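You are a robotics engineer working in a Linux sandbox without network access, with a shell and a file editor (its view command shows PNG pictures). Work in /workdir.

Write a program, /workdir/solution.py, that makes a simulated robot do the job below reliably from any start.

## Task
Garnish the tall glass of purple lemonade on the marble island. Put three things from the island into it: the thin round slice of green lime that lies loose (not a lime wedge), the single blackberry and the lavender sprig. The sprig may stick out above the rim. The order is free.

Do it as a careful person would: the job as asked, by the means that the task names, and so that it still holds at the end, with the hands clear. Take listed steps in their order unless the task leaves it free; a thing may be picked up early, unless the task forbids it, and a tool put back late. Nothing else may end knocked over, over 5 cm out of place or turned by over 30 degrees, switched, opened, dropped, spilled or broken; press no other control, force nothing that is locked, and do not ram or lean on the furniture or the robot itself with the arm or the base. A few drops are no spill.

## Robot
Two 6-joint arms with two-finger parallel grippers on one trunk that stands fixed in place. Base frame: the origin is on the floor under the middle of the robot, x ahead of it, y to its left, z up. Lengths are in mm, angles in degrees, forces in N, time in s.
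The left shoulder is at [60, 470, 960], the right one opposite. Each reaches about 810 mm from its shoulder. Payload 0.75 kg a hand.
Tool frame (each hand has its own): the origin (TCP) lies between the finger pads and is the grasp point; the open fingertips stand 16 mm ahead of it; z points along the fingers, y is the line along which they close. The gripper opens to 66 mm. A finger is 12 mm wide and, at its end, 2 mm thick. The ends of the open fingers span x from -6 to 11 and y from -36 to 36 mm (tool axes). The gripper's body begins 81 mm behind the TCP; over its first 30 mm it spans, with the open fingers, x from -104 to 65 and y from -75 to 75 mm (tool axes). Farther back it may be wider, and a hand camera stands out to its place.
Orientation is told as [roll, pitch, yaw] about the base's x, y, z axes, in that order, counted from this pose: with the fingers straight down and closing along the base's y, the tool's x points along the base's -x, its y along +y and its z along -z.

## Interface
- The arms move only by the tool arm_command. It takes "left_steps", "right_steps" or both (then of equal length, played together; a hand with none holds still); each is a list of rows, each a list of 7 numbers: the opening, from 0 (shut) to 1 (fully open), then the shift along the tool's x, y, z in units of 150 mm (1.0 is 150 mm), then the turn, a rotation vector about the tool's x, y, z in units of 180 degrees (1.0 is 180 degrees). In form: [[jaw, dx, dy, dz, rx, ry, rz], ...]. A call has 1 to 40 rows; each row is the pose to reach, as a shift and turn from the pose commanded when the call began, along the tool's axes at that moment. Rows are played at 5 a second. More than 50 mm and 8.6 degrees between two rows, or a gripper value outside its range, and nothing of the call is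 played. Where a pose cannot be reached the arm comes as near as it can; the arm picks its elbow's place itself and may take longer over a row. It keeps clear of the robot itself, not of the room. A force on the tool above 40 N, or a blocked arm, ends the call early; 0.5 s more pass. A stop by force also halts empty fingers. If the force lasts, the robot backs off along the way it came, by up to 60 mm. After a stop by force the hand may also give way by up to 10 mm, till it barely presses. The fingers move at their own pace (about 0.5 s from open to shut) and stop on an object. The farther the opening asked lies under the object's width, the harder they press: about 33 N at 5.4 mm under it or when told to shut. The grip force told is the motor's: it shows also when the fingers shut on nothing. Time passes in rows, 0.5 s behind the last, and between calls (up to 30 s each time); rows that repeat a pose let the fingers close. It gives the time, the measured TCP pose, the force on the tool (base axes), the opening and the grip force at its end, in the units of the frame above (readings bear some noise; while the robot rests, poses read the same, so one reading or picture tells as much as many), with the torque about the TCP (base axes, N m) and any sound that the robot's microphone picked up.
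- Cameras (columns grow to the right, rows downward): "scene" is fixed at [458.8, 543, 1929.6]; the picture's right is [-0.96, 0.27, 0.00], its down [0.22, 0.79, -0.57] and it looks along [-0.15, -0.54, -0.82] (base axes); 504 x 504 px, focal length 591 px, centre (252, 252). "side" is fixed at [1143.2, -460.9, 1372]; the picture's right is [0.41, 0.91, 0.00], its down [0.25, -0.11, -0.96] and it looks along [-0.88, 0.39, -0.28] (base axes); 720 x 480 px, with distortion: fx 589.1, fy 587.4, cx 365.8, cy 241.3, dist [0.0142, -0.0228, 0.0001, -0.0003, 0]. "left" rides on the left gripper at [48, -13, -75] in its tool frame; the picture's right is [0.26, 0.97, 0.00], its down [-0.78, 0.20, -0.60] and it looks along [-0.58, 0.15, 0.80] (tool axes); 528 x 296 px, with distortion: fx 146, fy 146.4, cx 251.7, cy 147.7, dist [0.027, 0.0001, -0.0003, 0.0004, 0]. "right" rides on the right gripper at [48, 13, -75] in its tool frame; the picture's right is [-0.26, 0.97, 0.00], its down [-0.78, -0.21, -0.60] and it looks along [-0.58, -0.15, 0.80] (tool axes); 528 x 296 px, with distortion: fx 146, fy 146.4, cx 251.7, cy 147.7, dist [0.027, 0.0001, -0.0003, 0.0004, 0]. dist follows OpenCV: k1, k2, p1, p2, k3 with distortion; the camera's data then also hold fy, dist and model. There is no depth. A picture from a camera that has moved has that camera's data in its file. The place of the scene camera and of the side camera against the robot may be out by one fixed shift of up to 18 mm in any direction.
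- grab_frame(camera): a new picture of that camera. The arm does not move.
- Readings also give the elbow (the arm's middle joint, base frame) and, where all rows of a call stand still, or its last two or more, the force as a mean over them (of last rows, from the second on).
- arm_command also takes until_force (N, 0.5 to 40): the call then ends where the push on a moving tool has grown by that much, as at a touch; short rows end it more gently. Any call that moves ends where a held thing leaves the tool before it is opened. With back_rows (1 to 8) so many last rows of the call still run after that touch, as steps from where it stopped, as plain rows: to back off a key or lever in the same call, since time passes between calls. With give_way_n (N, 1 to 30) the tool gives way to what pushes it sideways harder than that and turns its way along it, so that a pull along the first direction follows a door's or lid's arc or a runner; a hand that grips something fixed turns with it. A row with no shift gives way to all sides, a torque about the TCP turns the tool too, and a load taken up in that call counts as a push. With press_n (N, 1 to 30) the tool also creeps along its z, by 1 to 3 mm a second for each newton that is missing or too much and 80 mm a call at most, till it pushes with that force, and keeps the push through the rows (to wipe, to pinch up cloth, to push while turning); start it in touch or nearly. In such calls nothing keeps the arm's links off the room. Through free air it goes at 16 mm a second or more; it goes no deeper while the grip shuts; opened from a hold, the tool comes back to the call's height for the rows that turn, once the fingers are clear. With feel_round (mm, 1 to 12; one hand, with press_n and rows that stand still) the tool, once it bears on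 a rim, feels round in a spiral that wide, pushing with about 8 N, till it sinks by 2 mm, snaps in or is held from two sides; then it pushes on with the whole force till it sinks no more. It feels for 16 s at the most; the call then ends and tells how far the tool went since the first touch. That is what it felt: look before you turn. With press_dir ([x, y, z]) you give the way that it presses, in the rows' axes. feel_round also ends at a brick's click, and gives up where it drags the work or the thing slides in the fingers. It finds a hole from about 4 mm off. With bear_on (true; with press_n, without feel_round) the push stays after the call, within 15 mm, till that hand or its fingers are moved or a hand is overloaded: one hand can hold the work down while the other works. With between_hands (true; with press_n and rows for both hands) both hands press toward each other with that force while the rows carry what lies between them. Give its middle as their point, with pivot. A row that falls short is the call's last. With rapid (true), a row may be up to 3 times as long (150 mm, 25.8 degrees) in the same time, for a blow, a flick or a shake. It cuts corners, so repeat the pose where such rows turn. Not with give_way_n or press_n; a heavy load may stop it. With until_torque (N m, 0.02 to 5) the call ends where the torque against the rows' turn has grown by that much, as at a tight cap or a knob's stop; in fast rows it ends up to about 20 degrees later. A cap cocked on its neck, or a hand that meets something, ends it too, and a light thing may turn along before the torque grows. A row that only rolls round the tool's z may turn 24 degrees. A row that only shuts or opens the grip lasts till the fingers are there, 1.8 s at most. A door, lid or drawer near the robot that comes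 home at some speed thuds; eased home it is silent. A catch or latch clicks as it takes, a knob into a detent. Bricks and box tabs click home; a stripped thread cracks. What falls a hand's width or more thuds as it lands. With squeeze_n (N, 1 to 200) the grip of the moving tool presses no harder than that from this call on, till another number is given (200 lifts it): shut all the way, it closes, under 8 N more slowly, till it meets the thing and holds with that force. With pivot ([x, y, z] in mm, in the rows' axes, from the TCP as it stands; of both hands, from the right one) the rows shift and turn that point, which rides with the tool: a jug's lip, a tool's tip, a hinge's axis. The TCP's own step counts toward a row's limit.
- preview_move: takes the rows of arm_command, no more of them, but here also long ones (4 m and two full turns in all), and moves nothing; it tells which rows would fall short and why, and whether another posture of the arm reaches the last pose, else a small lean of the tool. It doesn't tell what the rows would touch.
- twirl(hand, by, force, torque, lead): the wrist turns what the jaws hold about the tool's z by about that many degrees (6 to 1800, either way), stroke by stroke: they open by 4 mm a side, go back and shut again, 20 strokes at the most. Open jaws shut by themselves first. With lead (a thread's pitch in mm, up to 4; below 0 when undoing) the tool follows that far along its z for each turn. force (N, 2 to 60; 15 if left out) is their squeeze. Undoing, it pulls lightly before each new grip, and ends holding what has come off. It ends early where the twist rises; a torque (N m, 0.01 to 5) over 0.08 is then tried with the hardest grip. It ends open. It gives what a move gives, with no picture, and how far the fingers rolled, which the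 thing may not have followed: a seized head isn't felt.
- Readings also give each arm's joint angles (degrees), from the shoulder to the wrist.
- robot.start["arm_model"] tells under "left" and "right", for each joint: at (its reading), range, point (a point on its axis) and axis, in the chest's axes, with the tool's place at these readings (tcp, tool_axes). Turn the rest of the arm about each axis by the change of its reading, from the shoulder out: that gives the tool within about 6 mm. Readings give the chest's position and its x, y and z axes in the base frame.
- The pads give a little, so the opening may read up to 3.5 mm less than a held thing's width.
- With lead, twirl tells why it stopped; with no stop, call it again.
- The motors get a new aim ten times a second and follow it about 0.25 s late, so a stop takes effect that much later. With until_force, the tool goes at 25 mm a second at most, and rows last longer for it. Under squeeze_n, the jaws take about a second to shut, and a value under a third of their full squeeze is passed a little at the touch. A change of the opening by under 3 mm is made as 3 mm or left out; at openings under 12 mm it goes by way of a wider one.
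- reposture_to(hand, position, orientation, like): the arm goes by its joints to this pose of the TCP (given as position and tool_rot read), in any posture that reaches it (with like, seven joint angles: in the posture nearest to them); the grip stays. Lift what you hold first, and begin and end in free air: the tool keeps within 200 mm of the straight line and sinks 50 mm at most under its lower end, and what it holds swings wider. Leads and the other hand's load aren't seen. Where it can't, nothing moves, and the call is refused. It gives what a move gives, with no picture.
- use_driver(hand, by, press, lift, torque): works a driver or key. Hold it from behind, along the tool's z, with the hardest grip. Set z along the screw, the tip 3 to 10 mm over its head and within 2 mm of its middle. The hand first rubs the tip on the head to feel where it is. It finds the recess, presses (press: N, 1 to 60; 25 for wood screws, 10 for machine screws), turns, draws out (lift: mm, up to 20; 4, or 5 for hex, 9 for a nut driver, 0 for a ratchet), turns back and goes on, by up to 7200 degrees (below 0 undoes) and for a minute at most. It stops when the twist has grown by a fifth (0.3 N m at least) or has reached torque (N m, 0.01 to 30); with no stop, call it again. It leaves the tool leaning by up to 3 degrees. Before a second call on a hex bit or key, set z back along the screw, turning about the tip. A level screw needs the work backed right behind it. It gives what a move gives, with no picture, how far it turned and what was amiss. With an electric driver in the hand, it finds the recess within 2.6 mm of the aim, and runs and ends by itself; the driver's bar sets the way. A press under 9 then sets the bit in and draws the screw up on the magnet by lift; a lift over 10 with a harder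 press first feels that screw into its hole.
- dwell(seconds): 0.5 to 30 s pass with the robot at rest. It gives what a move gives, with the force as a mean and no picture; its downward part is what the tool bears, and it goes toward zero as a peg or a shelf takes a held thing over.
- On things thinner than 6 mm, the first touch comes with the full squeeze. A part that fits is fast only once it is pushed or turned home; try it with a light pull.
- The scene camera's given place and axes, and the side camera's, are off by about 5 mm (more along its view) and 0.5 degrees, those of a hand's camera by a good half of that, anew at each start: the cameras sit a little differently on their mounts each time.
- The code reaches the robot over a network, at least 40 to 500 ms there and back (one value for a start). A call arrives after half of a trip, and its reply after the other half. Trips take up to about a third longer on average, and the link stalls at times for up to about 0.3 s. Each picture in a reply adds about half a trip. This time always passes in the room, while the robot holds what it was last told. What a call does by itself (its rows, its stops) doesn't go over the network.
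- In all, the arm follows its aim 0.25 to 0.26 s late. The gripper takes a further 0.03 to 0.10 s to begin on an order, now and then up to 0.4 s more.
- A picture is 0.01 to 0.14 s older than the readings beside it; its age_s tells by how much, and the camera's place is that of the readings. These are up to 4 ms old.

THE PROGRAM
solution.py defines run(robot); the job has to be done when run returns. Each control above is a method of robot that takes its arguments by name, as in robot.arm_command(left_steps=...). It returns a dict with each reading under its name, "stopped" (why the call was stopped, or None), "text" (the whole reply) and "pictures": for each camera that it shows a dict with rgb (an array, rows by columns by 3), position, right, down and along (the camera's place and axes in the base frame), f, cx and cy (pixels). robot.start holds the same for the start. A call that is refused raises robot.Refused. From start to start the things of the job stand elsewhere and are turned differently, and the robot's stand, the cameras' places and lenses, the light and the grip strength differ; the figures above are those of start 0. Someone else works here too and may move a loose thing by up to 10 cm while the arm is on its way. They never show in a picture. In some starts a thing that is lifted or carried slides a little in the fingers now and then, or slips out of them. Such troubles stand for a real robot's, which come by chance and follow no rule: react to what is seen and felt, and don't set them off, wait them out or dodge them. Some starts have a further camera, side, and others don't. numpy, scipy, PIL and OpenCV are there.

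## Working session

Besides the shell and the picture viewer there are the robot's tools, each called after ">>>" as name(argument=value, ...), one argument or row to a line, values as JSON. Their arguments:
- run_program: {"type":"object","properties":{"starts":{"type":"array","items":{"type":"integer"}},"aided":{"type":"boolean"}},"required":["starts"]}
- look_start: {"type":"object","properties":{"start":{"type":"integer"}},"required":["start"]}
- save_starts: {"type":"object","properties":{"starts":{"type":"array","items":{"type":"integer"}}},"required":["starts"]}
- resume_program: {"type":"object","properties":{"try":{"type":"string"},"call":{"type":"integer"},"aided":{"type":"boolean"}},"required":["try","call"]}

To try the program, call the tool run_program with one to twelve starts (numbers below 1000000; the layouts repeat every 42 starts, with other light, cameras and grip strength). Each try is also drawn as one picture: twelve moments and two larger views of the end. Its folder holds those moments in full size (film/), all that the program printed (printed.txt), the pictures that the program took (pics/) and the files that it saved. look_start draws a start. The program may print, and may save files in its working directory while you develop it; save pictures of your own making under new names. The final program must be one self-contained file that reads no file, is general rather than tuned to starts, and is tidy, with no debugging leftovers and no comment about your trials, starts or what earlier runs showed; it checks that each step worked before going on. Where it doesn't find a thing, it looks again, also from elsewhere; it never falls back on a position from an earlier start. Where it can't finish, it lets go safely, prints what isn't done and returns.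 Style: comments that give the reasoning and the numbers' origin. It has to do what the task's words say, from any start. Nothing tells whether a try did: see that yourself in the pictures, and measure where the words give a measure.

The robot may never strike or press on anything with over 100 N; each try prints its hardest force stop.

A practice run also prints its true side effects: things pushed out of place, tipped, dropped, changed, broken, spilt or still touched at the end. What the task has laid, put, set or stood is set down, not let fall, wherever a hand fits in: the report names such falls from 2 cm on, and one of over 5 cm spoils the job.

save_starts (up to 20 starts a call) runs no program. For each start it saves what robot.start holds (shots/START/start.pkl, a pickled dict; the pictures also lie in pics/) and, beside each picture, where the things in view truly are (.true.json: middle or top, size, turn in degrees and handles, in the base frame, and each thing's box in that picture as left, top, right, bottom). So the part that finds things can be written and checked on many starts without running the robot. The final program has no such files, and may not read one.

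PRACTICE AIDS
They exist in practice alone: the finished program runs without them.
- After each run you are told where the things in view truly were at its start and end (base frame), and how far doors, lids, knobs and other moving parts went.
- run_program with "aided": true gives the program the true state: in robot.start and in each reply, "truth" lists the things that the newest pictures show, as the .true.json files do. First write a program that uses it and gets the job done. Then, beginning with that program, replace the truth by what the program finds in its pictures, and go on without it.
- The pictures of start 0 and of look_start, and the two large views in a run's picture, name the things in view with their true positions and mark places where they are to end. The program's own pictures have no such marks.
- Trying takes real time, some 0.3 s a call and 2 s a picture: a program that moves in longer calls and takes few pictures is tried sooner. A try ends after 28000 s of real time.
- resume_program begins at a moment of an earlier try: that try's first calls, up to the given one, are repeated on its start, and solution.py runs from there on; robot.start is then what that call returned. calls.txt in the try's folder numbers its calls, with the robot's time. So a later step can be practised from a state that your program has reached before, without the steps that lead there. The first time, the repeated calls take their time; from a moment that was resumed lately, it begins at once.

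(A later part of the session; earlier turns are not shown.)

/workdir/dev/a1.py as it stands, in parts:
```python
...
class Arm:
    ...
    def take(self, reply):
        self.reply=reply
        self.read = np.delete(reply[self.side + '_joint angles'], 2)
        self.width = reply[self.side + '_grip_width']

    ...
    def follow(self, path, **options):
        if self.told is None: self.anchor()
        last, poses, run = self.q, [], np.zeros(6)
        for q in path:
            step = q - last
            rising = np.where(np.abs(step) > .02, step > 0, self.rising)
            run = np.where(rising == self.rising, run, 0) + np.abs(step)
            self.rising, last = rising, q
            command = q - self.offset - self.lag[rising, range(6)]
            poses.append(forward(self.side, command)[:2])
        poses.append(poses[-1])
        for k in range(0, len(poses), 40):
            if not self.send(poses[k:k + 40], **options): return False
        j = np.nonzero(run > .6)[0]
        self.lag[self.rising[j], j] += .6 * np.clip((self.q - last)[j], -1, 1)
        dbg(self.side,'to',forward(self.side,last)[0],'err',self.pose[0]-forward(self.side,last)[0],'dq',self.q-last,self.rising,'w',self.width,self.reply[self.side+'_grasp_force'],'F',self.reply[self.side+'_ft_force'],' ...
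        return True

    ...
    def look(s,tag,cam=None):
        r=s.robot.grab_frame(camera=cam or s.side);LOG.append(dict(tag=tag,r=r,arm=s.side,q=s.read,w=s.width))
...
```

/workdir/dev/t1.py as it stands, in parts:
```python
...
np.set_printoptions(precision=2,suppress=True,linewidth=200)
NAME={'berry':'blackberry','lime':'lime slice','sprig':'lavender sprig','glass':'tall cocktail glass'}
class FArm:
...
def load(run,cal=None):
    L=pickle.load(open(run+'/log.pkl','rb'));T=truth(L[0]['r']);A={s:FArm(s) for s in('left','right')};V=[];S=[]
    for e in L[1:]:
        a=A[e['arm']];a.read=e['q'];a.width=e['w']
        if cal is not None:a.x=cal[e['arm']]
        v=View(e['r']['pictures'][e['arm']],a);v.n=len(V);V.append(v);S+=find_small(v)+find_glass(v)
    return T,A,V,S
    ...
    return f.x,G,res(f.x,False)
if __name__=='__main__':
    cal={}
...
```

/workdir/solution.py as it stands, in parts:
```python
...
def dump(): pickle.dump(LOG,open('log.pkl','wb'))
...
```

View /workdir/m1.png

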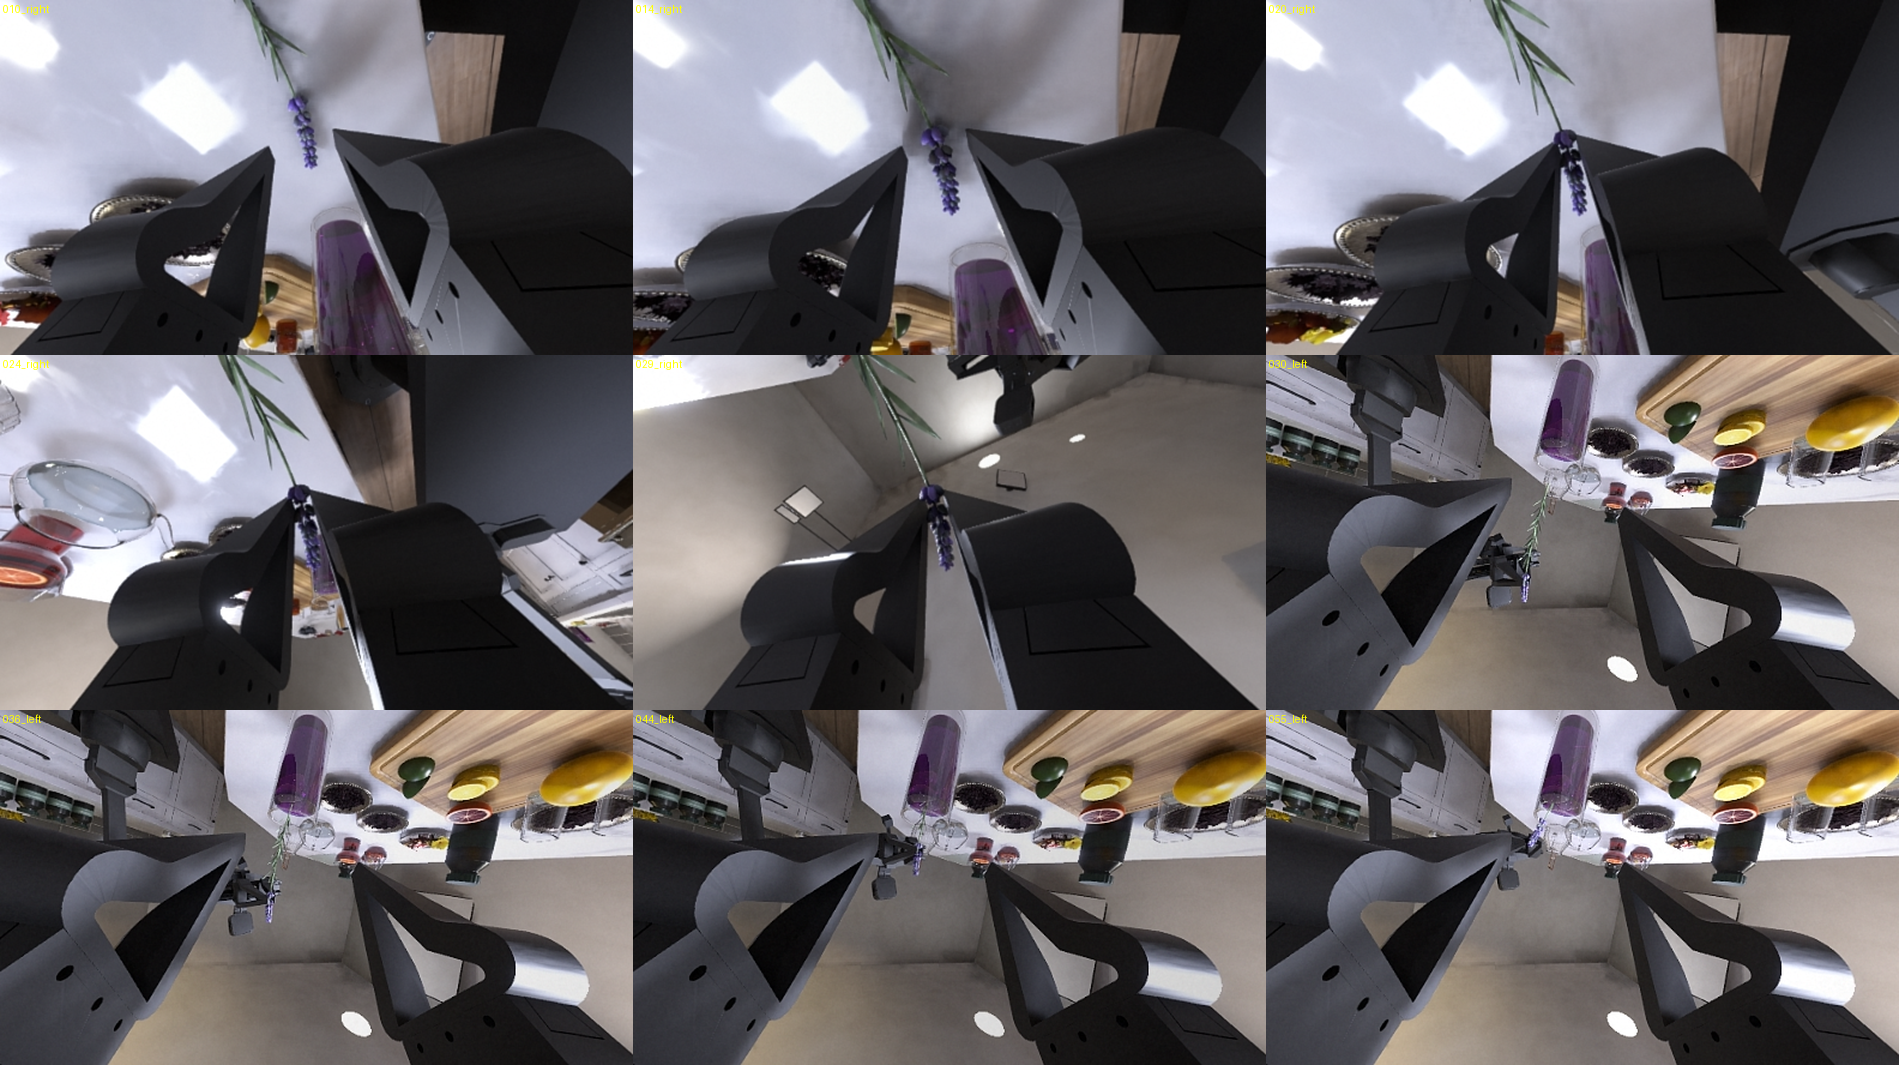

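```bash
mkdir -p /workdir/src && cd /workdir/src && cat > p1.py <<'EOF'
"""Garnish the tall glass of lemonade with the blackberry, the lime slice and the lavender sprig.

Both hand cameras first survey the island. The arms' readings are off by degrees, so the things'
places and the arms' errors are fitted together to all that the cameras saw. Then one hand works
while the other watches the glass. Each thing is seen anew from close by before it is gripped,
and the glass before anything is lowered into it. A step that fails is repeated after a new look.

Lengths are in mm and angles in degrees, in the base frame unless a comment says otherwise.
"""
import cv2
import numpy as np
from scipy import ndimage
from scipy.optimize import least_squares
from scipy.spatial.transform import Rotation
import pickle, time  #D
LOG = []  #D
def dbg(*a):  #D
    with open('dbg.txt', 'a') as f: print(*a, file=f)  #D
def truth(r): return {t['name']: t for t in r.get('truth', [])}  #D
NAME = {'berry': 'blackberry', 'lime': 'lime slice', 'sprig': 'lavender sprig', 'glass': 'tall cocktail glass'}  #D
np.set_printoptions(precision=1, suppress=True, linewidth=220)  #D


class Setback(Exception):
    """A step did not work, so the job has to look again and repeat it."""


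# ---------------------------------------------------------------------------------------------
# The arms
# ---------------------------------------------------------------------------------------------

# Links and joint ranges as in robot.start["arm_model"], without its third joint, which never
# moves. The right arm mirrors the left one, so the same angles give mirrored poses.
X, Y, Z = 0, 1, 2
UP = np.array([0., 0., 1.])
DOWN = np.diag([-1., 1., -1.])
SHOULDER = {'left': np.array([60., 470., 960.]), 'right': np.array([60., -470., 960.])}
SPIN = {'left': -1., 'right': 1.}
UPPER_ARM, FOREARM, HAND, KINK = 305.9, 300., 199.7, 11.31
FULL_OPENING = 66.
# Poses are planned 8 degrees inside the joints' ranges. The wrist stays bent by 18 degrees or
# more: a straight wrist would have to spin to follow even a small turn of the tool.
LOWEST = np.array([-167, -96, 20, -167, 18, -167])
HIGHEST = np.array([167, 62, 170, 167, 118, 167])
# Drawn back over the robot's own deck, with the fingers well above everything on the island.
PARKED = np.array([0., -35., 100., 0., 100., 0.])


def turn(axis, degrees):
    """Rotation matrices about one of the three axes."""
    a = np.radians(degrees)
    i, j = (axis + 1) % 3, (axis + 2) % 3
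    m = np.zeros(np.shape(a) + (3, 3))
    m[..., axis, axis] = 1
    m[..., i, i] = m[..., j, j] = np.cos(a)
    m[..., j, i], m[..., i, j] = np.sin(a), -np.sin(a)
    return m


def flip(m):
    return np.swapaxes(m, -1, -2)


def norm(v):
    return np.linalg.norm(v, axis=-1)


def unit(v):
    return v / norm(v)[..., None]


def bearing(v):
    return np.degrees(np.arctan2(v[..., Y], v[..., X]))


def combinations(*choices):
    """Every combination of the choices, as one flat array for each of them."""
    return [a.ravel().astype(float) for a in np.meshgrid(*choices)]


def frame(first, second):
    """Axes with x along the first direction and y toward the second."""
    x, second = np.broadcast_arrays(unit(first), second)
    z = unit(np.cross(x, second))
    return np.stack([x, np.cross(z, x), z], -1)


def aim(heading, pitch=0., roll=0.):
    """Tool axes with the fingers swung from straight down toward a heading, and then sideways."""
    return turn(Z, heading) @ turn(Y, -np.asarray(pitch, float)) @ turn(X, roll) @ DOWN


def forward(side, q):
    """The TCP, the tool's axes and the elbow for joint angles (any number of them at once)."""
    q = np.moveaxis(np.asarray(q, float), -1, 0)
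    s = SPIN[side]
    waist = turn(Z, s * q[0])
    elbow = SHOULDER[side] + UPPER_ARM * (waist @ turn(Y, q[1] + KINK))[..., Z]
    fore = waist @ turn(Y, q[1] + q[2])
    axes = fore @ turn(Z, s * q[3]) @ turn(Y, q[4]) @ turn(Z, s * q[5])
    return elbow + FOREARM * fore[..., Z] + HAND * axes[..., Z], axes, elbow


def inverse(side, p, axes):
    """Joint angles with the elbow up and the wrist bent forward; nan where out of reach."""
    s = SPIN[side]
    wrist = p - HAND * axes[..., Z] - SHOULDER[side]
    far = norm(wrist)
    far = np.where((far > 50) & (far < UPPER_ARM + FOREARM - 1), far, np.nan)
    lean = np.degrees(np.arccos(wrist[..., Z] / far))
    spread = UPPER_ARM ** 2 - FOREARM ** 2
    upper = lean - np.degrees(np.arccos((far ** 2 + spread) / (2 * UPPER_ARM * far)))
    fore = lean + np.degrees(np.arccos((far ** 2 - spread) / (2 * FOREARM * far)))
    m = flip(turn(Z, bearing(wrist)) @ turn(Y, fore)) @ axes
    return np.stack([s * bearing(wrist), upper - KINK, fore - upper + KINK, s * bearing(m[..., Z]),
                     np.degrees(np.arccos(np.clip(m[..., Z, Z], -1, 1))),
                     s * np.degrees(np.arctan2(m[..., Z, Y], -m[..., Z, X]))], -1)


def reachable(q):
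    return ((q > LOWEST) & (q < HIGHEST)).all(-1)


class Arm:
    """One arm, moved in true poses: its reading errors and its friction are made up for here."""

    def __init__(self, robot, side):
        self.robot, self.side = robot, side
        # Six joint offsets, the camera's shift on the hand and its tilt; World.adjust fits them.
        self.errors = np.zeros(12)
        # Where each joint comes to rest beyond its command, after falling and after rising angles.
        # Gravity makes it most at the shoulder and the elbow. Each move refines these values.
        self.lag = np.array([[.2, 1.5, .6, .2, .2, .2], [-.2, 0., -.3, -.2, -.2, -.2]])
        self.rising = np.ones(6, int)
        self.jaw, self.told, self.load = 1., None, None
        self.take(robot.start)

    def take(self, reply):
        self.joints = list(reply[self.side + '_joint angles'])
        self.read = np.delete(self.joints, 2)
        self.width = reply[self.side + '_grip_width']
        self.reply = reply  #D

    @property
    def q(self):
        return self.read + self.errors[:6]

    @property
    def pose(self):
        return forward(self.side, self.q)[:2]

    def cameras(self, views, errors=None):
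        """The true places and axes of this hand's camera when it took the views."""
        errors = self.errors if errors is None else errors
        p, axes, _ = forward(self.side, np.array([view.read for view in views]) + errors[:6])
        shifts = np.array([view.mount_place for view in views]) + errors[6:9]
        tilt = Rotation.from_rotvec(errors[9:], degrees=True).as_matrix()
        return p + (axes @ shifts[..., None])[..., 0], axes @ np.array([view.mount_axes for view in views]) @ tilt

    def commanded(self):
        """The pose that rows count from. No reading tells it, so it is set anew after each stop."""
        if self.told is None:
            p, axes, _ = forward(self.side, self.read - self.lag[self.rising, range(6)])
            rotation = Rotation.from_matrix(axes @ DOWN).as_euler('xyz', degrees=True)
            self.take(self.robot.reposture_to(hand=self.side, position=p.tolist(),
                                              orientation=rotation.tolist(), like=self.joints))
            self.told = p, axes
        return self.told

    def send(self, poses, **options):
        p0, axes0 = self.commanded()
        rows = [[self.jaw, *(axes0.T @ (p - p0) / 150).tolist(),
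                 *(Rotation.from_matrix(axes0.T @ axes).as_rotvec() / np.pi).tolist()] for p, axes in poses]
        self.told = None
        reply = self.robot.arm_command(**{self.side + '_steps': rows}, **options)
        self.take(reply)
        if reply['stopped']:
            dbg('STOP', reply['text'][:600])  #D
            raise Setback(f"the {self.side} arm stopped ({reply['stopped']})")
        self.told = poses[-1]

    def follow(self, path):
        """Go through true joint angles, commanding each joint farther by what it will lag."""
        if not np.isfinite(path).all():
            raise Setback(f'the {self.side} arm cannot reach that far')
        self.commanded()
        last, poses, run = self.q, [], np.zeros(6)
        for q in path:
            step = q - last
            rising = np.where(np.abs(step) > .02, step > 0, self.rising)
            run = np.where(rising == self.rising, run, 0) + np.abs(step)
            self.rising, last = rising, q
            poses.append(forward(self.side, q - self.errors[:6] - self.lag[rising, range(6)])[:2])
        poses.append(poses[-1])
        for k in range(0, len(poses), 40):
            self.send(poses[k:k + 40])
        # Only a joint that has run some way in one direction shows its lag.
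        j = np.nonzero(run > .6)[0]
        self.lag[self.rising[j], j] += .6 * np.clip((self.q - last)[j], -1, 1)
        dbg('  ', self.side, 'to', forward(self.side, last)[0], 'err', self.pose[0] - forward(self.side, last)[0], 'q', self.q.round(), 'w', self.width, 'F', self.reply[self.side + '_ft_force'], 't', self.reply['t'])  #D
        if norm(self.pose[0] - forward(self.side, last)[0]) > 25:
            raise Setback(f'the {self.side} arm did not get where it was sent')

    def line(self, p, axes=None, step=20.):
        """Move the TCP straight, by so many mm (and 4 degrees at most) a row."""
        p0, axes0 = self.pose
        spin = np.zeros(3) if axes is None else Rotation.from_matrix(axes0.T @ axes).as_rotvec()
        n = int(np.ceil(max(norm(p - p0) / step, np.degrees(norm(spin)) / 4, 1)))
        t = np.arange(1, n + 1)[:, None] / n
        self.follow(inverse(self.side, p0 + t * (p - p0), axes0 @ Rotation.from_rotvec(t * spin).as_matrix()))

    def swing(self, *goals):
        """Move straight in joint angles from goal to goal. Rows of 22 mm and 5 degrees leave room,
        within the limits of 50 mm and 8.6 degrees, for the jump that a change of lag adds."""
        path = [self.q]
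        for goal in goals:
            start = path[-1]
            p, axes, _ = forward(self.side, np.linspace(start, goal, 31))
            turns = np.degrees(Rotation.from_matrix(flip(axes[:-1]) @ axes[1:]).magnitude())
            n = max(30 * norm(np.diff(p, axis=0)).max() / 22, 30 * turns.max() / 5, np.abs(goal - start).max() / 7, 1)
            path += list(np.linspace(start, goal, int(np.ceil(n)) + 1)[1:])
        self.follow(np.array(path[1:]))

    def grip(self, width, rows=3, **options):
        self.jaw = float(np.clip(width / FULL_OPENING, 0, 1))
        self.send([self.commanded()] * rows, **options)
        dbg('   grip', width, '->', self.width, self.reply[self.side + '_grasp_force'], self.pose[0])  #D

    def nudge(self, shift):
        """Shift the command alone; within the joints' friction that changes only how the tool bears."""
        p, axes = self.commanded()
        self.send([(p + shift, axes)] * 2)
EOF
cat > p2.py <<'EOF'


# ---------------------------------------------------------------------------------------------
# Finding things in a hand camera's picture
# ---------------------------------------------------------------------------------------------

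# Heights of the marble, of the glass's rim, and of the top and the bottom of its lemonade.
TABLE, RIM, SURFACE, BOTTOM = 915., 1073., 1053., 930.
# The height of the point by which each thing is told, and how far it may differ from that. The
# sprig is told by its flower head, which may stand off the marble or droop over the edge.
HEIGHT = {'berry': 925.5, 'lime': 920., 'sprig': 924., 'glass': 1020.}
HEIGHT_SPREAD = {'berry': 1., 'lime': .7, 'sprig': 12., 'glass': 3.}
# Pictures are redrawn on a level map of all that the arms reach, at the small things' height.
# There a thing has its true size and shape, from wherever it was seen.
CELL = 1.5
MAP = np.stack(np.meshgrid(np.arange(180, 760, CELL), np.arange(-660, 660, CELL), 922., indexing='ij'),
               -1)[:, :, 0].astype(np.float32)
# Corners of a finger in the tool frame, with y counted from its pad: it hides that much.
FINGER = np.array([(-3, 0, 17), (10, 0, 17), (10, 3, 17), (24, 26, -30), (27, 27, -47), (-28, 0, -80), (20, 44, -78)])
# The flower head is 52 mm long, and the stem goes on for 150 mm from its base.
HEAD, STEM = 52., 150.


class View:
    """A picture. Its camera's place is kept as the hand's posture, so that it can be corrected."""

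    def __init__(self, picture, arm):
        self.arm, self.read, self.rgb = arm, arm.read, picture['rgb']
        self.focal = np.array([picture['f'], picture.get('fy', picture['f'])])
        self.centre = np.array([picture['cx'], picture['cy']])
        self.k1, self.k2 = (float(k) for k in picture.get('dist', (0, 0))[:2])
        p, axes, _ = forward(arm.side, arm.read)
        u, _, v = np.linalg.svd(np.array([picture['right'], picture['down'], picture['along']], float).T)
        self.mount_place, self.mount_axes = (np.array(picture['position']) - p) @ axes, axes.T @ u @ v
        self.correct()
        hidden = np.zeros(self.rgb.shape[:2], np.uint8)
        for side in (-1, 1):
            corners = ((FINGER + [0, arm.width / 2, 0]) * [1, side, 1] - self.mount_place) @ self.mount_axes
            outline = corners[:, :2] / np.maximum(corners[:, 2:], 3) * self.focal + self.centre
            cv2.fillConvexPoly(hidden, cv2.convexHull(outline.astype(np.int32)), 1)
        self.free = 1 - cv2.dilate(hidden, np.ones((7, 7), np.uint8))
        self.white = self.marble()

    def correct(self):
        (self.place,), (self.axes,) = self.arm.cameras([self])

    def lens(self, flat):
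        r2 = (flat * flat).sum(-1, keepdims=True)
        return 1 + self.k1 * r2 + self.k2 * r2 * r2

    def pixels(self, points):
        local = (points - self.place.astype(points.dtype)) @ self.axes.astype(points.dtype)
        flat = np.clip(local[..., :2] / np.maximum(local[..., 2:], 1e-3), -4, 4)
        return (flat * self.lens(flat) * self.focal + self.centre).astype(np.float32)

    def rays(self):
        """The direction of every pixel."""
        v, u = np.indices(self.free.shape)
        flat = bent = (np.dstack([u, v]) - self.centre) / self.focal
        for _ in range(6):
            flat = bent / self.lens(flat)
        return unit(np.dstack([flat, np.ones(u.shape)])) @ self.axes.T

    def sample(self, image, points):
        """What an image of this view holds at a two-dimensional array of points."""
        return cv2.remap(image, self.pixels(points), None, cv2.INTER_LINEAR)

    def marble(self):
        """The colour of the marble, the commonest pale thing along the island's front. Colours
        are counted against it, which takes out the light and the camera's cast."""
        cells = MAP[65:300:6, 100:-100:6]
        rgb = self.sample(self.rgb, cells)[self.sample(self.free, cells) > 0].astype(np.float32)
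        rgb = rgb[(rgb.min(1) > .65 * rgb.max(1)) & (rgb.mean(1) > 60) & (rgb.max(1) < 252)]
        if len(rgb) < 30:
            return np.full(3, 170, np.float32)
        return np.median(rgb[rgb.mean(1) >= np.percentile(rgb.mean(1), 40)], 0)

    def colour(self):
        return cv2.GaussianBlur(self.rgb / self.white, (0, 0), .6)


class Sighting:
    """The direction in which a view shows a thing, and how well (0 to 1) it looked like it."""

    def __init__(self, view, kind, point, quality, ends=None):
        self.view, self.kind, self.quality = view, kind, quality
        self.ray = unit(point - view.place) @ view.axes
        self.plane = None if ends is None else unit(np.cross(*(ends - view.place))) @ view.axes

    @property
    def direction(self):
        return self.view.axes @ self.ray

    def at_height(self, z):
        return self.view.place + self.direction * (z - self.view.place[Z]) / self.direction[Z]

    def miss(self, point):
        return norm(np.cross(point - self.view.place, self.direction))


def tints(colour):
    """Lightness, and how purple (lemonade), blue (lavender), green (lime) and marble-like it is."""
    r, g, b = np.moveaxis(colour, -1, 0)
    light = (r + g + b) / 3
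    scale = light + .15  # the constant keeps the grain of dark pixels from counting as colour
    purple = (np.minimum(r, b) - g) / scale
    blue = (b - np.maximum(r, g)) / scale
    green = (g - b - 3 * np.maximum(r - g, 0)) / scale  # wood and lemons have more red than green
    grey = (colour.max(-1) - colour.min(-1)) / scale < .2
    return light, purple, blue, green, grey & (light > .4)


def ramp(value, low, high):
    return np.clip((value - low) / (high - low), 0, 1)


def blobs(evidence, floor, least, most):
    """Patches of least to most cells. Each is cut at half its own strength, where a blurred edge lies."""
    labels, _ = ndimage.label(evidence > floor)
    for k, box in enumerate(ndimage.find_objects(labels), 1):
        patch = labels[box] == k
        if patch.sum() < least:
            continue
        strength = np.percentile(evidence[box][patch], 85)
        patch = ndimage.binary_fill_holes(patch & (evidence[box] > strength / 2))
        if least <= patch.sum() <= most:
            yield np.argwhere(patch) + [box[0].start, box[1].start], strength


def find_garnish(view):
    """Sightings of the berry, the lime slice and the sprig's flower head."""
    light, purple, blue, green, marble = tints(view.sample(view.colour(), MAP))
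    sight = MAP - view.place.astype(np.float32)
    far = norm(sight)
    steepness = -sight[..., Z] / far
    # Beyond 600 mm, or seen flatter than 24 degrees, a berry is too few pixels to tell.
    seen = (view.sample(view.free, MAP) > 0) & (far < 600) & (steepness > .4)
    around = cv2.morphologyEx(light * seen, cv2.MORPH_CLOSE, np.ones((41, 41), np.uint8))
    dark = (1 - light / np.maximum(around, .3)) * seen
    found = []
    # The berry is a black ball of 22 mm, the slice a green disc of 40 by 8 mm. Each has to fill its
    # outline and have bare marble all round, which rules out the wedges and whatever lies in a dish.
    for kind, evidence, floor in (('berry', dark, .3), ('lime', green * seen, .1)):
        for cells, strength in blobs(evidence, floor, 80, 1100):
            middle = cells.mean(0)
            i, j = np.round(middle).astype(int)
            steep, along = max(steepness[i, j], .4), unit(sight[i, j, :2])
            radii = (11 / steep, 11) if kind == 'berry' else (20 + 4 * np.sqrt(1 - steep ** 2) / steep, 20)
            to_radii = np.array([along, [-along[1], along[0]]]).T * CELL / radii
            box = np.s_[max(i - 40, 0):min(i + 41, len(MAP)), max(j - 40, 0):min(j + 41, len(MAP[0]))]
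            out = norm((np.moveaxis(np.mgrid[box], 0, -1) - middle) @ to_radii)
            ring = (out > 1.4) & (out < 2) & seen[box]
            if not seen[box][out < 1.15].all() or not ring.any():
                continue
            shared = (norm((cells - middle) @ to_radii) < 1).sum()
            quality = shared / (len(cells) + (out < 1).sum() - shared) * marble[box][ring].mean()
            quality *= ramp(strength, .5, .7) if kind == 'berry' else ramp(strength, .1, .14)
            found.append(Sighting(view, kind, MAP[0, 0] + [*middle * CELL, 0], quality))
    # The flower head is a blue-violet bar of 52 by 14 mm; the lemonade is as red as it is blue.
    violet = cv2.GaussianBlur(np.minimum(blue, .3) * (blue > purple) * seen, (0, 0), 1.5)
    inside = cv2.erode(seen.astype(np.uint8), np.ones((5, 5), np.uint8), borderValue=0)
    for cells, strength in blobs(violet, .04, 100, 1200):
        middle = cells.mean(0)
        _, spread, lines = np.linalg.svd(cells - middle, full_matrices=False)
        length, breadth = spread * CELL * np.sqrt(12 / len(cells))
        quality = np.exp(-(np.log(length / HEAD) / .5) ** 2 - (np.log(breadth / 14) / .8) ** 2)
        centre, half = MAP[0, 0] + [*middle * CELL, 0], np.r_[lines[0], 0] * length / 2
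        if inside[tuple(cells.T)].all():
            found.append(Sighting(view, 'sprig', centre, quality * ramp(strength, .04, .11),
                                  np.array([centre - half, centre + half])))
    return [sighting for sighting in found if sighting.quality > .25]


def find_glass(view):
    """Sightings of the glass: the outline of its lemonade, a cone of 25 to 32 mm radius, is fitted
    to each large purple patch."""
    _, purple, blue, _, _ = tints(view.colour())
    rays = view.rays()
    usable = (view.free > 0) & (rays[..., Z] < -.1)
    slopes = rays[..., :2] / np.minimum(rays[..., 2:], -.1)
    evidence = np.clip(purple * (purple > blue), 0, .16) * usable
    found = []
    for cells, strength in blobs(cv2.GaussianBlur(evidence, (0, 0), 1), .05, 150, 40000):
        guess = view.place[:2] + slopes[tuple(cells.T)].mean(0) * (1000 - view.place[Z])
        if not (250 < guess[X] < 750 and abs(guess[Y]) < 500):
            continue
        near = np.zeros_like(view.free)
        near[tuple(cells.T)] = 1
        near = (cv2.dilate(near, np.ones((25, 25), np.uint8)) > 0) & usable
        every = max(near.sum() // 4000, 1)
        slope, shown = slopes[near][::every], ramp(evidence[near][::every], 0, .8 * strength)
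        blur = 1.4 * norm(np.r_[guess, 1000] - view.place) / view.focal[0]

        def misfit(centre):
            away = centre - view.place[:2]
            z = np.clip(view.place[Z] + slope @ away / (norm(slope) ** 2 + 1e-9), BOTTOM, SURFACE)
            gap = norm(slope * (z - view.place[Z])[:, None] - away) - np.interp(z, (BOTTOM, SURFACE), (25, 32))
            return .5 - .5 * np.tanh(gap / blur) - shown

        fit = least_squares(misfit, guess, x_scale=10, max_nfev=25)
        match = np.minimum(fit.fun + shown, shown).sum() / np.maximum(fit.fun + shown, shown).sum()
        ring = 32 * turn(Z, np.arange(0, 360, 45))[..., X]
        in_view = view.sample(view.free, np.array([ring + [*fit.x, z] for z in (BOTTOM, 990, SURFACE)])).mean()
        sighting = Sighting(view, 'glass', np.r_[fit.x, HEIGHT['glass']], ramp(match, .55, .8))
        # From steeper than 53 degrees the glass's wall mirrors the marble and hides the lemonade.
        if sighting.quality > .25 and in_view > .6 and sighting.direction[Z] > -.8:
            found.append(sighting)
    return found


def greenness(view):
    r, g, b = np.moveaxis(view.colour(), -1, 0)
    return g - (r + b) / 2


def trace_stem(witnesses, base, axis):
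    """The end of the stem that leaves base roughly along axis, and each witness's support (0 to 1).

    A witness is a view, how much greener each pixel is than without the sprig, and the pose
    (origin, axes) that base and axis are given in. All gently bowed curves are tried, on a 3 mm grid
    that reaches 72 mm to each side; the one that is green in most views wins.
    """
    axes = frame(axis, np.eye(3)[np.argmin(np.abs(axis))])
    lengths, offsets = np.arange(15, STEM - 9, 5), np.arange(-72, 73, 3)
    points = base + np.stack(np.meshgrid(lengths, offsets, offsets, indexing='ij'), -1) @ axes.T
    votes = []
    for view, greener, origin, turned in witnesses:
        # A stem one pixel wide is about 0.05 greener than what lies behind it.
        evidence = cv2.GaussianBlur(ramp(greener, .01, .06).astype(np.float32) * view.free, (0, 0), 1)
        votes.append(view.sample(evidence, (origin + points @ turned.T).reshape(len(lengths), -1, 3)))
    votes = np.reshape(votes, (len(witnesses),) + points.shape[:3])
    t = lengths / lengths[-1]
    end, bow = combinations(np.arange(len(offsets)) - len(offsets) // 2, np.arange(-4, 5))
    curves = np.round(end[:, None] * t + bow[:, None] * 4 * t * (1 - t)).astype(int)
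    curves = np.clip(curves + len(offsets) // 2, 0, len(offsets) - 1)
    total = sum(layer[cells][:, cells] for layer, cells in zip(votes.mean(0), curves.T))
    i, j = np.unravel_index(total.argmax(), total.shape)
    tip = base + STEM * unit(points[-1, curves[i, -1], curves[j, -1]] - base)
    return tip, votes[:, range(len(lengths)), curves[i], curves[j]].mean(1)
EOF
```

```text
(no output)
```

```bash
cd /workdir/src && cat > p3.py <<'EOF'


# ---------------------------------------------------------------------------------------------
# Where things are
# ---------------------------------------------------------------------------------------------

# How well a picture tells each thing's middle: an angle (about half a pixel), and a length for
# how lopsided its outline is.
SHARPNESS = {'berry': (.12, .5), 'lime': (.12, .5), 'sprig': (.2, 1.5), 'glass': (.25, 1.5)}
# How large Arm.errors may be. The task gives 2 to 6 degrees for the hand, most of it from the wrist,
# and a good 2.5 mm and 0.25 degrees for the camera's mount.
ERROR_SPREAD = np.array([1., .5, .7, 3., 1.5, 2.6, 2.5, 2.5, 2.5, .25, .25, .25])


class Track:
    """The sightings of one thing at one place. A thing that has moved gets a new track."""

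    def __init__(self, kind):
        self.kind, self.sightings, self.point, self.there = kind, [], None, True

    @property
    def weight(self):
        return sum(sighting.quality ** 2 for sighting in self.sightings)

    def add(self, sighting, slack):
        """The point is the one nearest to all rays, each good to slack mm, and to its usual height."""
        self.sightings.append(sighting)
        normal = np.outer(UP, UP) * (slack / HEIGHT_SPREAD[self.kind]) ** 2
        pull = normal @ UP * HEIGHT[self.kind]
        for each in self.sightings:
            across = each.quality * (np.eye(3) - np.outer(each.direction, each.direction))
            normal, pull = normal + across, pull + across @ each.view.place
        self.point = np.linalg.solve(normal, pull)


class World:
    """What the cameras have seen, and the room that this leaves to the arms."""

    def __init__(self, robot):
        self.robot = robot
        self.arms = [Arm(robot, 'left'), Arm(robot, 'right')]
        self.sightings, self.tracks = [], []
        # The glass's first place tells where the island stands; its latest, what to keep clear of.
        self.island = self.glass = None
        self.sprig_in_glass = False

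    def other(self, arm):
        return self.arms[arm is self.arms[0]]

    def picture(self, arm):
        reply = self.robot.grab_frame(camera=arm.side)
        LOG.append(dict(r=reply, arm=arm.side, q=arm.read, w=arm.width, errors=arm.errors, other=self.other(arm).q))  #D
        return View(reply['pictures'][arm.side], arm)

    def collect(self, view):
        found = find_garnish(view) + find_glass(view)
        self.sightings += found
        dbg('   pic', len(LOG) - 1, view.arm.side, [(s.kind, round(float(s.quality), 2), s.at_height(HEIGHT[s.kind])[:2].round().tolist()) for s in found])  #D
        return found

    def file(self, sightings, gate):
        """Give each sighting to the nearest track within the gate, or else to a new one."""
        for sighting in sorted(sightings, key=lambda s: -s.quality):
            # A flower head's middle is vaguer than the others, and its height is not known.
            reach = gate + 10 * (sighting.kind == 'sprig')
            near = [t for t in self.tracks if t.there and t.kind == sighting.kind and sighting.miss(t.point) < reach]
            if not near:
                near = [Track(sighting.kind)]
                self.tracks += near
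            max(near, key=lambda t: t.weight).add(sighting, gate / 4)

    def adjust(self):
        """Fit both arms' errors and all tracks' points to the sightings, robustly."""
        tracks = [t for t in self.tracks if t.weight > 1]
        seen = [(s, k) for k, t in enumerate(tracks) for s in t.sightings]
        heights, spreads = (np.array([table[t.kind] for t in tracks]) for table in (HEIGHT, HEIGHT_SPREAD))
        groups = []
        for arm in self.arms:
            own = [(s, k) for s, k in seen if s.view.arm is arm]
            angle, length = np.reshape([SHARPNESS[s.kind] for s, _ in own], (-1, 2)).T
            far = np.array([norm(tracks[k].point - s.view.place) for s, k in own])
            trust = np.array([s.quality for s, _ in own]) / np.hypot(np.radians(angle), length / far)
            groups.append((arm, [s.view for s, _ in own], [k for _, k in own], [s.ray for s, _ in own], trust))
        # A joint error shows less at the fingers than its size suggests: the task puts them only some
        # millimetres off. This posture has them on the marble in front of the arm.
        working = np.array([0., 12., 128., 0., 30., 0.])

        def misfit(values):
            points = values[24:].reshape(-1, 3)
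            parts = [(points[:, Z] - heights) / spreads]
            for errors, (arm, views, which, rays, trust) in zip(values[:24].reshape(2, 12), groups):
                fingers = forward(arm.side, working + errors[:6])[0] - forward(arm.side, working)[0]
                parts += [errors / ERROR_SPREAD, fingers / (2.5, 6, 2.5)]
                if views:
                    places, axes = arm.cameras(views, errors)
                    expected = (unit(points[which] - places)[:, None] @ axes)[:, 0]
                    parts.append(((expected - rays) * trust[:, None]).ravel())
            return np.concatenate(parts)

        start = np.concatenate([arm.errors for arm in self.arms] + [t.point for t in tracks])
        fit = least_squares(misfit, start, loss='soft_l1', f_scale=1.5, x_scale='jac', ftol=1e-4, max_nfev=40)
        for arm, errors in zip(self.arms, fit.x[:24].reshape(2, 12)):
            arm.errors = errors
        for track, point in zip(tracks, fit.x[24:].reshape(-1, 3)):
            track.point = point
        for view in {s.view for s in self.sightings}:
            view.correct()
        self.rms = np.sqrt(np.mean(fit.fun ** 2))  #D

    def calibrate(self):
        """Sort the first sightings into tracks. Raw readings put a thing up to 70 mm off; each fit
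        allows a narrower gate, and the last one parts a thing's places if it was moved meanwhile."""
        for gate in (70, 25, 10):
            self.tracks = []
            self.file(self.sightings, gate)
            self.adjust()
        self.note_glass()

    def note_glass(self):
        track = self.best('glass')
        if track is not None:
            self.glass = track.point
            if self.island is None:
                self.island = track.point

    def look(self, arm):
        """Take a picture and learn from it; gives the view."""
        view = self.picture(arm)
        self.file(self.collect(view), 10)
        self.adjust()
        view.correct()
        self.note_glass()
        return view

    def best(self, kind):
        """The best supported place of a thing that no closer look has ruled out."""
        tracks = [t for t in self.tracks if t.there and t.kind == kind and t.weight > .2]
        if kind != 'glass' and self.glass is not None:
            tracks = [t for t in tracks if norm((t.point - self.glass)[:2]) > 40]
        return max(tracks, key=lambda t: t.weight, default=None)

    def forget(self, kind):
        for track in self.tracks:
            track.there &= track.kind != kind

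    def glass_gap(self, points):
        """How far points are from the glass (80 mm across, its wall 5 mm thick) and from what is in it."""
        if self.glass is None:
            return points[..., Z] - RIM
        out, z = norm(points[..., :2] - self.glass[:2]), points[..., Z]
        if self.sprig_in_glass:
            return box_gap(out - 75, z - RIM - 60)
        return np.minimum(box_gap(np.abs(out - 37.5) - 2.5, z - RIM), box_gap(out - 35, z - SURFACE))

    def crockery_gap(self, points):
        """How far points are from the parts of the island that its other things stand on: the dishes
        and the board behind the glass, the shaker tins at the left end, the teapots at the right."""
        if self.island is None:
            return np.inf
        x, y, z = np.moveaxis(points - self.island * [1, 1, 0], -1, 0)
        return np.minimum.reduce([box_gap(100 - x, z - 1010), box_gap(-135 - x, 405 - y, z - 1095),
                                  box_gap(110 - x, y + 370, z - 1160)])

    def clearance(self, arm, q, width=None, gripping=None, loaded=True, crockery=True):
        """The least gap between the arm at these joint angles and all else. When it is gripping a
        thing, that thing does not count, nor does the other arm (it makes way), nor the marble for
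        the fingers."""
        shape = hand_shape(arm.width if width is None else width)
        if loaded and arm.load:
            shape = np.vstack([shape, arm.load.shape])
        points, radii = spheres(arm.side, q, shape)
        above = points[..., Z] - TABLE
        gaps = [self.glass_gap(points), points[..., X] - SHOULDER[arm.side][X],
                np.where(np.arange(len(radii)) < FINGER_POINTS, np.inf, above) if gripping else above]
        if crockery:
            gaps.append(self.crockery_gap(points))
        for kind, radius, top in (('berry', 12, 939), ('lime', 20, 923), ('sprig', 28, 935)):
            track = self.best(kind)
            if kind != gripping and track is not None and track.weight > 1:
                gaps.append(box_gap(norm(points[..., :2] - track.point[:2]) - radius, points[..., Z] - top))
        if not gripping:
            other = self.other(arm)
            rough = np.vstack([ROUGH_HAND, other.load.shape]) if other.load else ROUGH_HAND
            gaps += [norm(points - centre) - radius for centre, radius in zip(*spheres(other.side, other.q, rough))]
        return (np.min(np.broadcast_arrays(*gaps), 0) - radii).min(-1)


def box_gap(*outside):
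    """The distance from a solid, given how far outside of each of its faces the points lie."""
    outside = np.array(outside)
    return np.sqrt((np.maximum(outside, 0) ** 2).sum(0)) + np.minimum(outside.max(0), 0)


def hand_shape(width):
    """The hand as spheres (x, y, z, radius) in the tool frame: the edges of the fingers, which
    widen toward their roots, then the gripper's body, its bracket and the camera."""
    fingers = [(x, side * (width / 2 + y), 16 - back, 0) for back in (0, 5, 10, 16, 23, 31, 40, 51, 63, 80)
               for x in (-2 - .33 * back, 9 + .29 * back) for y in (0, 2 + .38 * back) for side in (-1, 1)]
    body = [(x, y, z, 8) for x in (-34, -3, 28, 59) for y in (-69, -35, 0, 35, 69) for z in (-88, -128)]
    bracket = [(x, y, z, 8) for x in (-104, -70) for y in (-22, 22) for z in (-88, -128)]
    camera = [(x, y, -77, 8) for x in (36, 60) for y in (-28, 0, 28)]
    return np.array(fingers + body + bracket + camera + [(0, 0, -160, 42)])


FINGER_POINTS = 80
# The same in three spheres, which is enough to keep the hands apart.
ROUGH_HAND = np.array([(0, 0, -12, 45), (0, 0, -60, 72), (-10, 0, -115, 105)], float)


def spheres(side, q, shape):
    """The centres and radii of a hand's spheres and of five more along its forearm."""
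    p, axes, elbow = forward(side, q)
    wrist = p - HAND * axes[..., Z]
    forearm = wrist[..., None, :] + np.linspace(0, 1, 5)[:, None] * (elbow - wrist)[..., None, :]
    hand = p[..., None, :] + shape[:, :3] @ flip(axes)
    return np.concatenate([hand, forearm], -2), np.r_[shape[:, 3], [42] * 5]
EOF
cat > p4.py <<'EOF'


# ---------------------------------------------------------------------------------------------
# The job
# ---------------------------------------------------------------------------------------------

# Where the left hand surveys from (TCP; heading, pitch, roll); the right hand mirrors it. Between
# them the poses show all of the island's front several times, turn every joint widely, so that its
# offset shows, and keep the hand 20 mm or more above the tallest things there.
SURVEY = [((370, 400, 1170), (10, -10, -40)), ((450, 200, 1230), (10, -10, -40)),
          ((260, 300, 1140), (50, -20, -20)), ((370, 100, 1150), (50, -20, -20)),
          ((260, 100, 1200), (-10, 40, -20)), ((340, 140, 1160), (0, 20, 0)),
          ((450, 260, 1150), (-100, -20, 10)), ((290, 420, 1180), (-110, -20, 30))]
NAMES = {'berry': 'the blackberry', 'lime': 'the lime slice', 'sprig': 'the lavender sprig', 'glass': 'the glass'}
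# The opening on the way down leaves 9 mm or more on each side of the thing.
OPENING = {'berry': 44., 'lime': 58., 'sprig': 36.}
# What the opening reads on each thing: its width, less up to 3.5 mm for the pads.
HELD_WIDTH = {'berry': (15., 25.), 'lime': (33., 41.), 'sprig': (5., 16.)}
# How far below the thing's point the fingertips go. For the thin slice that is onto the marble.
GRIP_DEPTH = {'berry': 7., 'lime': 4.5, 'sprig': 8.}
# Soft food dents from 7 N on, and each thing weighs less than 0.1 N.
SQUEEZE = 4.
# The middle of the fingertips lies this far along the tool's x.
TIP_MIDDLE = 3.5
# A thing is given up after so many failed steps.
PATIENCE = 8


class Load:
    """A thing in a hand: the pose it was taken at, and where it is in the tool frame."""

    def __init__(self, kind, source, middle, tip=None):
        self.kind, self.source, self.middle, self.tip = kind, source, middle, tip

    @property
    def stem_base(self):
        return self.middle + [np.sign(self.tip[X]) * HEAD / 2, 0, 0]

    @property
    def shape(self):
        if self.tip is None:
            return np.array([[*self.middle, 20 if self.kind == 'lime' else 12]])
        # The leaves stand 15 mm off the stem, and its tip is not known better than that.
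        return np.c_[np.linspace(self.middle, self.tip, 7), np.linspace(10, 22, 7)]


def lowest_fingertip(axes, width):
    """The height of the fingertips' lowest corner over the TCP."""
    corners = np.array([(x, y, 16) for x in (-2, 9) for y in (-width / 2 - 1, width / 2 + 1)])
    return (axes[..., Z, :] @ corners.T).min(-1)


def grip_point(kind, centre, axes, width):
    """The TCP that has the thing's centre midway between the fingertips, at the right depth."""
    floor = centre[Z] - GRIP_DEPTH[kind]
    if centre[Z] > TABLE:
        floor = max(floor, TABLE + .5)
    height = floor - lowest_fingertip(axes, width)
    along = (centre[Z] - height - TIP_MIDDLE * axes[..., Z, X]) / axes[..., Z, Z]
    return centre - TIP_MIDDLE * axes[..., X] - along[..., None] * axes[..., Z]


def strain(q):
    """How awkward postures are, in mm of clearance: near a joint's end, or with a twisted wrist."""
    room = np.minimum(q - LOWEST, HIGHEST - q).min(-1)
    return np.maximum(15 - room, 0) + .02 * np.abs(q[..., 3]) + .01 * np.abs(q[..., 5])


class Job:
    def __init__(self, robot):
        self.world = World(robot)
        self.dice = np.random.default_rng(0)
        self.last_seen, self.tried = {}, []
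        self.worker, self.released = None, False

    # ----- Moving -----

    def travel(self, arm, goal):
        """Go to joint angles by the best of many routes: the straight one, and detours by two
        points that are mostly lifted off it."""
        start, count = arm.q, 100
        if np.abs(goal - start).max() < .5:
            return
        clock = time.time()  #D
        # Where an end lies nearer to something than 20 mm, the route cannot do better.
        needed = min(20, *self.world.clearance(arm, np.array([start, goal]))) - 3
        for spread in (1, 2, 3):
            share = np.abs([0, 1] - .5 * self.dice.random((count, 2)) ** 2)
            p, axes, _ = forward(arm.side, start + share[..., None] * (goal - start))
            detour = self.dice.normal((0, 0, 70), (40, 40, 50), (count, 2, 3)) * self.dice.random((count, 1, 1))
            vias = inverse(arm.side, p + spread * detour, axes)
            vias = np.concatenate([[np.linspace(start, goal, 4)[1:3]], vias[reachable(vias).all(1)]])
            stops = np.concatenate([np.tile(start, (len(vias), 1, 1)), vias, np.tile(goal, (len(vias), 1, 1))], 1)
            paths = np.concatenate([np.linspace(stops[:, k], stops[:, k + 1], 14, axis=1) for k in range(3)], 1)
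            gaps = self.world.clearance(arm, paths)
            p = forward(arm.side, paths)[0]
            steps = norm(np.diff(p, axis=1)) + 2 * np.abs(np.diff(paths, axis=1)).max(-1)
            # A mm of the way counts for more where it runs close to something, and where a thing that
            # slipped would miss the island, whose edge lies 130 mm before the glass.
            risk = (np.maximum(40 - gaps, 0) / 10) ** 2
            if arm.load:
                risk += np.maximum(self.world.island[X] - 90 - p[..., X], 0) / 10
            cost = np.where(gaps.min(1) > needed, (steps * (1 + risk[:, 1:])).sum(1), np.inf)
            if np.isfinite(cost.min()):
                dbg('   route', cost.argmin(), 'gap', gaps[cost.argmin()].min().round(), 'need', round(needed), 'ok', np.isfinite(cost).sum(), 'spread', spread, round(time.time() - clock, 1))  #D
                return arm.swing(*stops[cost.argmin(), 1:])
        raise Setback(f'the {arm.side} arm has no free route')

    def settle(self, arm, p, axes, step):
        """Go straight to a pose, and again while friction leaves the TCP over 2 mm off it."""
        for _ in range(3):
            arm.line(p, axes, step)
            if norm(arm.pose[0] - p) < 2:
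                break

    # ----- Looking -----

    def face(self, arm, kind, point, earlier=(), distance=140):
        """Point a hand at a place from a free side, unlike the earlier headings; gives the heading.
        The camera then sees the place just over the fingertips."""
        pitches = (0, 10, 20, 30, 40)
        if kind == 'glass':
            # From this flat and this far, the picture holds the glass's foot and a sprig above its rim.
            point, distance, pitches = np.r_[point[:2], 1030], 180, (50, 55, 60)
        heading, pitch = combinations(np.arange(-180, 180, 10), pitches)
        axes = aim(heading, pitch)
        q = inverse(arm.side, point - distance * axes[..., Z], axes)
        heading, axes, q = (a[reachable(q)] for a in (heading, axes, q))
        if not len(q):
            raise Setback(f'the {arm.side} hand cannot look at {NAMES[kind]}')
        gap = self.world.clearance(arm, q, FULL_OPENING)
        score = np.minimum(gap, 45) - 3 * strain(q)
        if earlier:
            score += np.abs((heading[:, None] - earlier + 180) % 360 - 180).min(1).clip(0, 65)
        if kind != 'glass':
            camera = point + axes @ [48, 0, -75 - distance]
            score -= 100 * (self.world.glass_gap(np.linspace(point, camera, 15)).min(0) < 15)
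        k = np.where(gap > 15, score, -np.inf).argmax()
        if gap[k] <= 15:
            raise Setback(f'the {arm.side} hand has no room to look at {NAMES[kind]}')
        self.travel(arm, q[k])
        if arm.jaw < 1:
            arm.grip(FULL_OPENING)
        return heading[k]

    def free_arm(self, point):
        """The empty hand that is nearest to a place."""
        return min((a for a in self.world.arms if not a.load), key=lambda a: norm(point - SHOULDER[a.side]))

    def spot(self, arm, track):
        """Take a picture; gives its sighting of the track, if that is a good one. If it shows the
        thing well at another place instead, the thing has been moved, and the track is dropped."""
        view = self.world.look(arm)
        good = [s for s in self.world.sightings if s.view is view and s.kind == track.kind and s.quality > .45]
        for sighting in good:
            if sighting in track.sightings:
                return sighting
        if any(s.quality > .7 and s.miss(track.point) < 130 for s in good):
            track.there = False
        return None

    def inspect(self, track, arm=None):
        """Whether the thing is really there. Glare may hide it, so up to three sides are tried.
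        The sprig has to show from two, as it takes two to tell how its head lies."""
        arm, headings, wanted = arm or self.free_arm(track.point), [], 1 + (track.kind == 'sprig')
        while track.there and len(headings) < 3:
            headings.append(self.face(arm, track.kind, track.point, headings))
            wanted -= self.spot(arm, track) is not None
            if not wanted:
                return True
        track.there = False
        return False

    def survey(self, first=False):
        for arm in self.world.arms:
            if arm.load:
                continue
            for position, angles in SURVEY:
                q = inverse('left', np.array(position, float), aim(*angles))
                if first:
                    arm.swing(q)
                    self.world.collect(self.world.picture(arm))
                elif self.world.clearance(arm, q) > 10:
                    self.travel(arm, q)
                    self.world.look(arm)
            if first:
                arm.swing(PARKED)
            else:
                self.travel(arm, PARKED)
        if first:
            self.world.calibrate()

    def search(self, kind):
        """Look for a thing where it was last known to be, and failing that all over the island."""
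        if kind in self.last_seen:
            point, headings = self.last_seen[kind], []
            arm = self.free_arm(point)
            for _ in range(3):
                headings.append(self.face(arm, kind, point, headings, distance=200))
                self.world.look(arm)
                if self.world.best(kind):
                    return
        for arm in self.world.arms:
            if not arm.load:
                self.travel(arm, PARKED)
        self.survey()

    def locate(self, kind, arm=None):
        """The track of a thing that has just been seen from close by."""
        for _ in range(5):
            if self.world.best(kind) is None:
                self.search(kind)
            track = self.world.best(kind)
            if track is None:
                break
            if track.weight > 1:
                self.last_seen[kind] = track.point
            if self.inspect(track, arm):
                self.last_seen[kind] = track.point
                return track
        raise Setback(f'{NAMES[kind]} is not to be seen')

    def lie_of_sprig(self, track):
        """The direction from the flower head toward the stem, and the stem's tip from the head."""
        nearest = sorted(track.sightings, key=lambda s: norm(s.view.place - track.point) / s.quality)[:5]
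        # The head lies in one plane of sight for each view; where these leave it open, it lies level.
        planes = np.array([s.quality * s.view.axes @ s.plane for s in nearest] + [.15 * UP])
        axis = np.linalg.svd(planes)[2][-1]
        witnesses = []
        for view in (s.view for s in nearest):
            greener = cv2.morphologyEx(greenness(view), cv2.MORPH_TOPHAT, np.ones((15, 15), np.uint8))
            witnesses.append((view, greener - np.median(greener), np.zeros(3), np.eye(3)))
        ways = [(way, *trace_stem(witnesses, track.point + way * HEAD / 2, way)) for way in (axis, -axis)]
        way, tip, support = max(ways, key=lambda w: w[2].mean())
        dbg('   lie', track.point, way * 100, tip, [(w[2] * 100).round() for w in ways])  #D
        if support.mean() < .15:
            track.there = False
            raise Setback('the flower head has no stem')
        return way, tip - track.point

    # ----- Picking up -----

    def choose_grip(self, kind, centre, toward_stem=None):
        """The arm and the tool axes that leave the most room round the hand, all the way down."""
        if toward_stem is None:
            heading, pitch = combinations(np.arange(-180, 180, 10), np.arange(-30, 46, 7.5))
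            axes, awkward = aim(heading, pitch), .15 * np.abs(pitch - 7.5)
        else:
            # The fingers close across the head, with the stem to either side of the tool. A roll about
            # the head lifts one finger off the marble, so it is the last resort.
            side, off, pitch, roll = combinations((0, 180), (-10, 0, 10), (-20, -10, 0, 10, 20), np.arange(-28, 29, 7))
            slope = np.degrees(np.arcsin(toward_stem[Z])) * np.where(side, -1, 1)
            axes = aim(bearing(toward_stem) + side + off, pitch + slope, roll)
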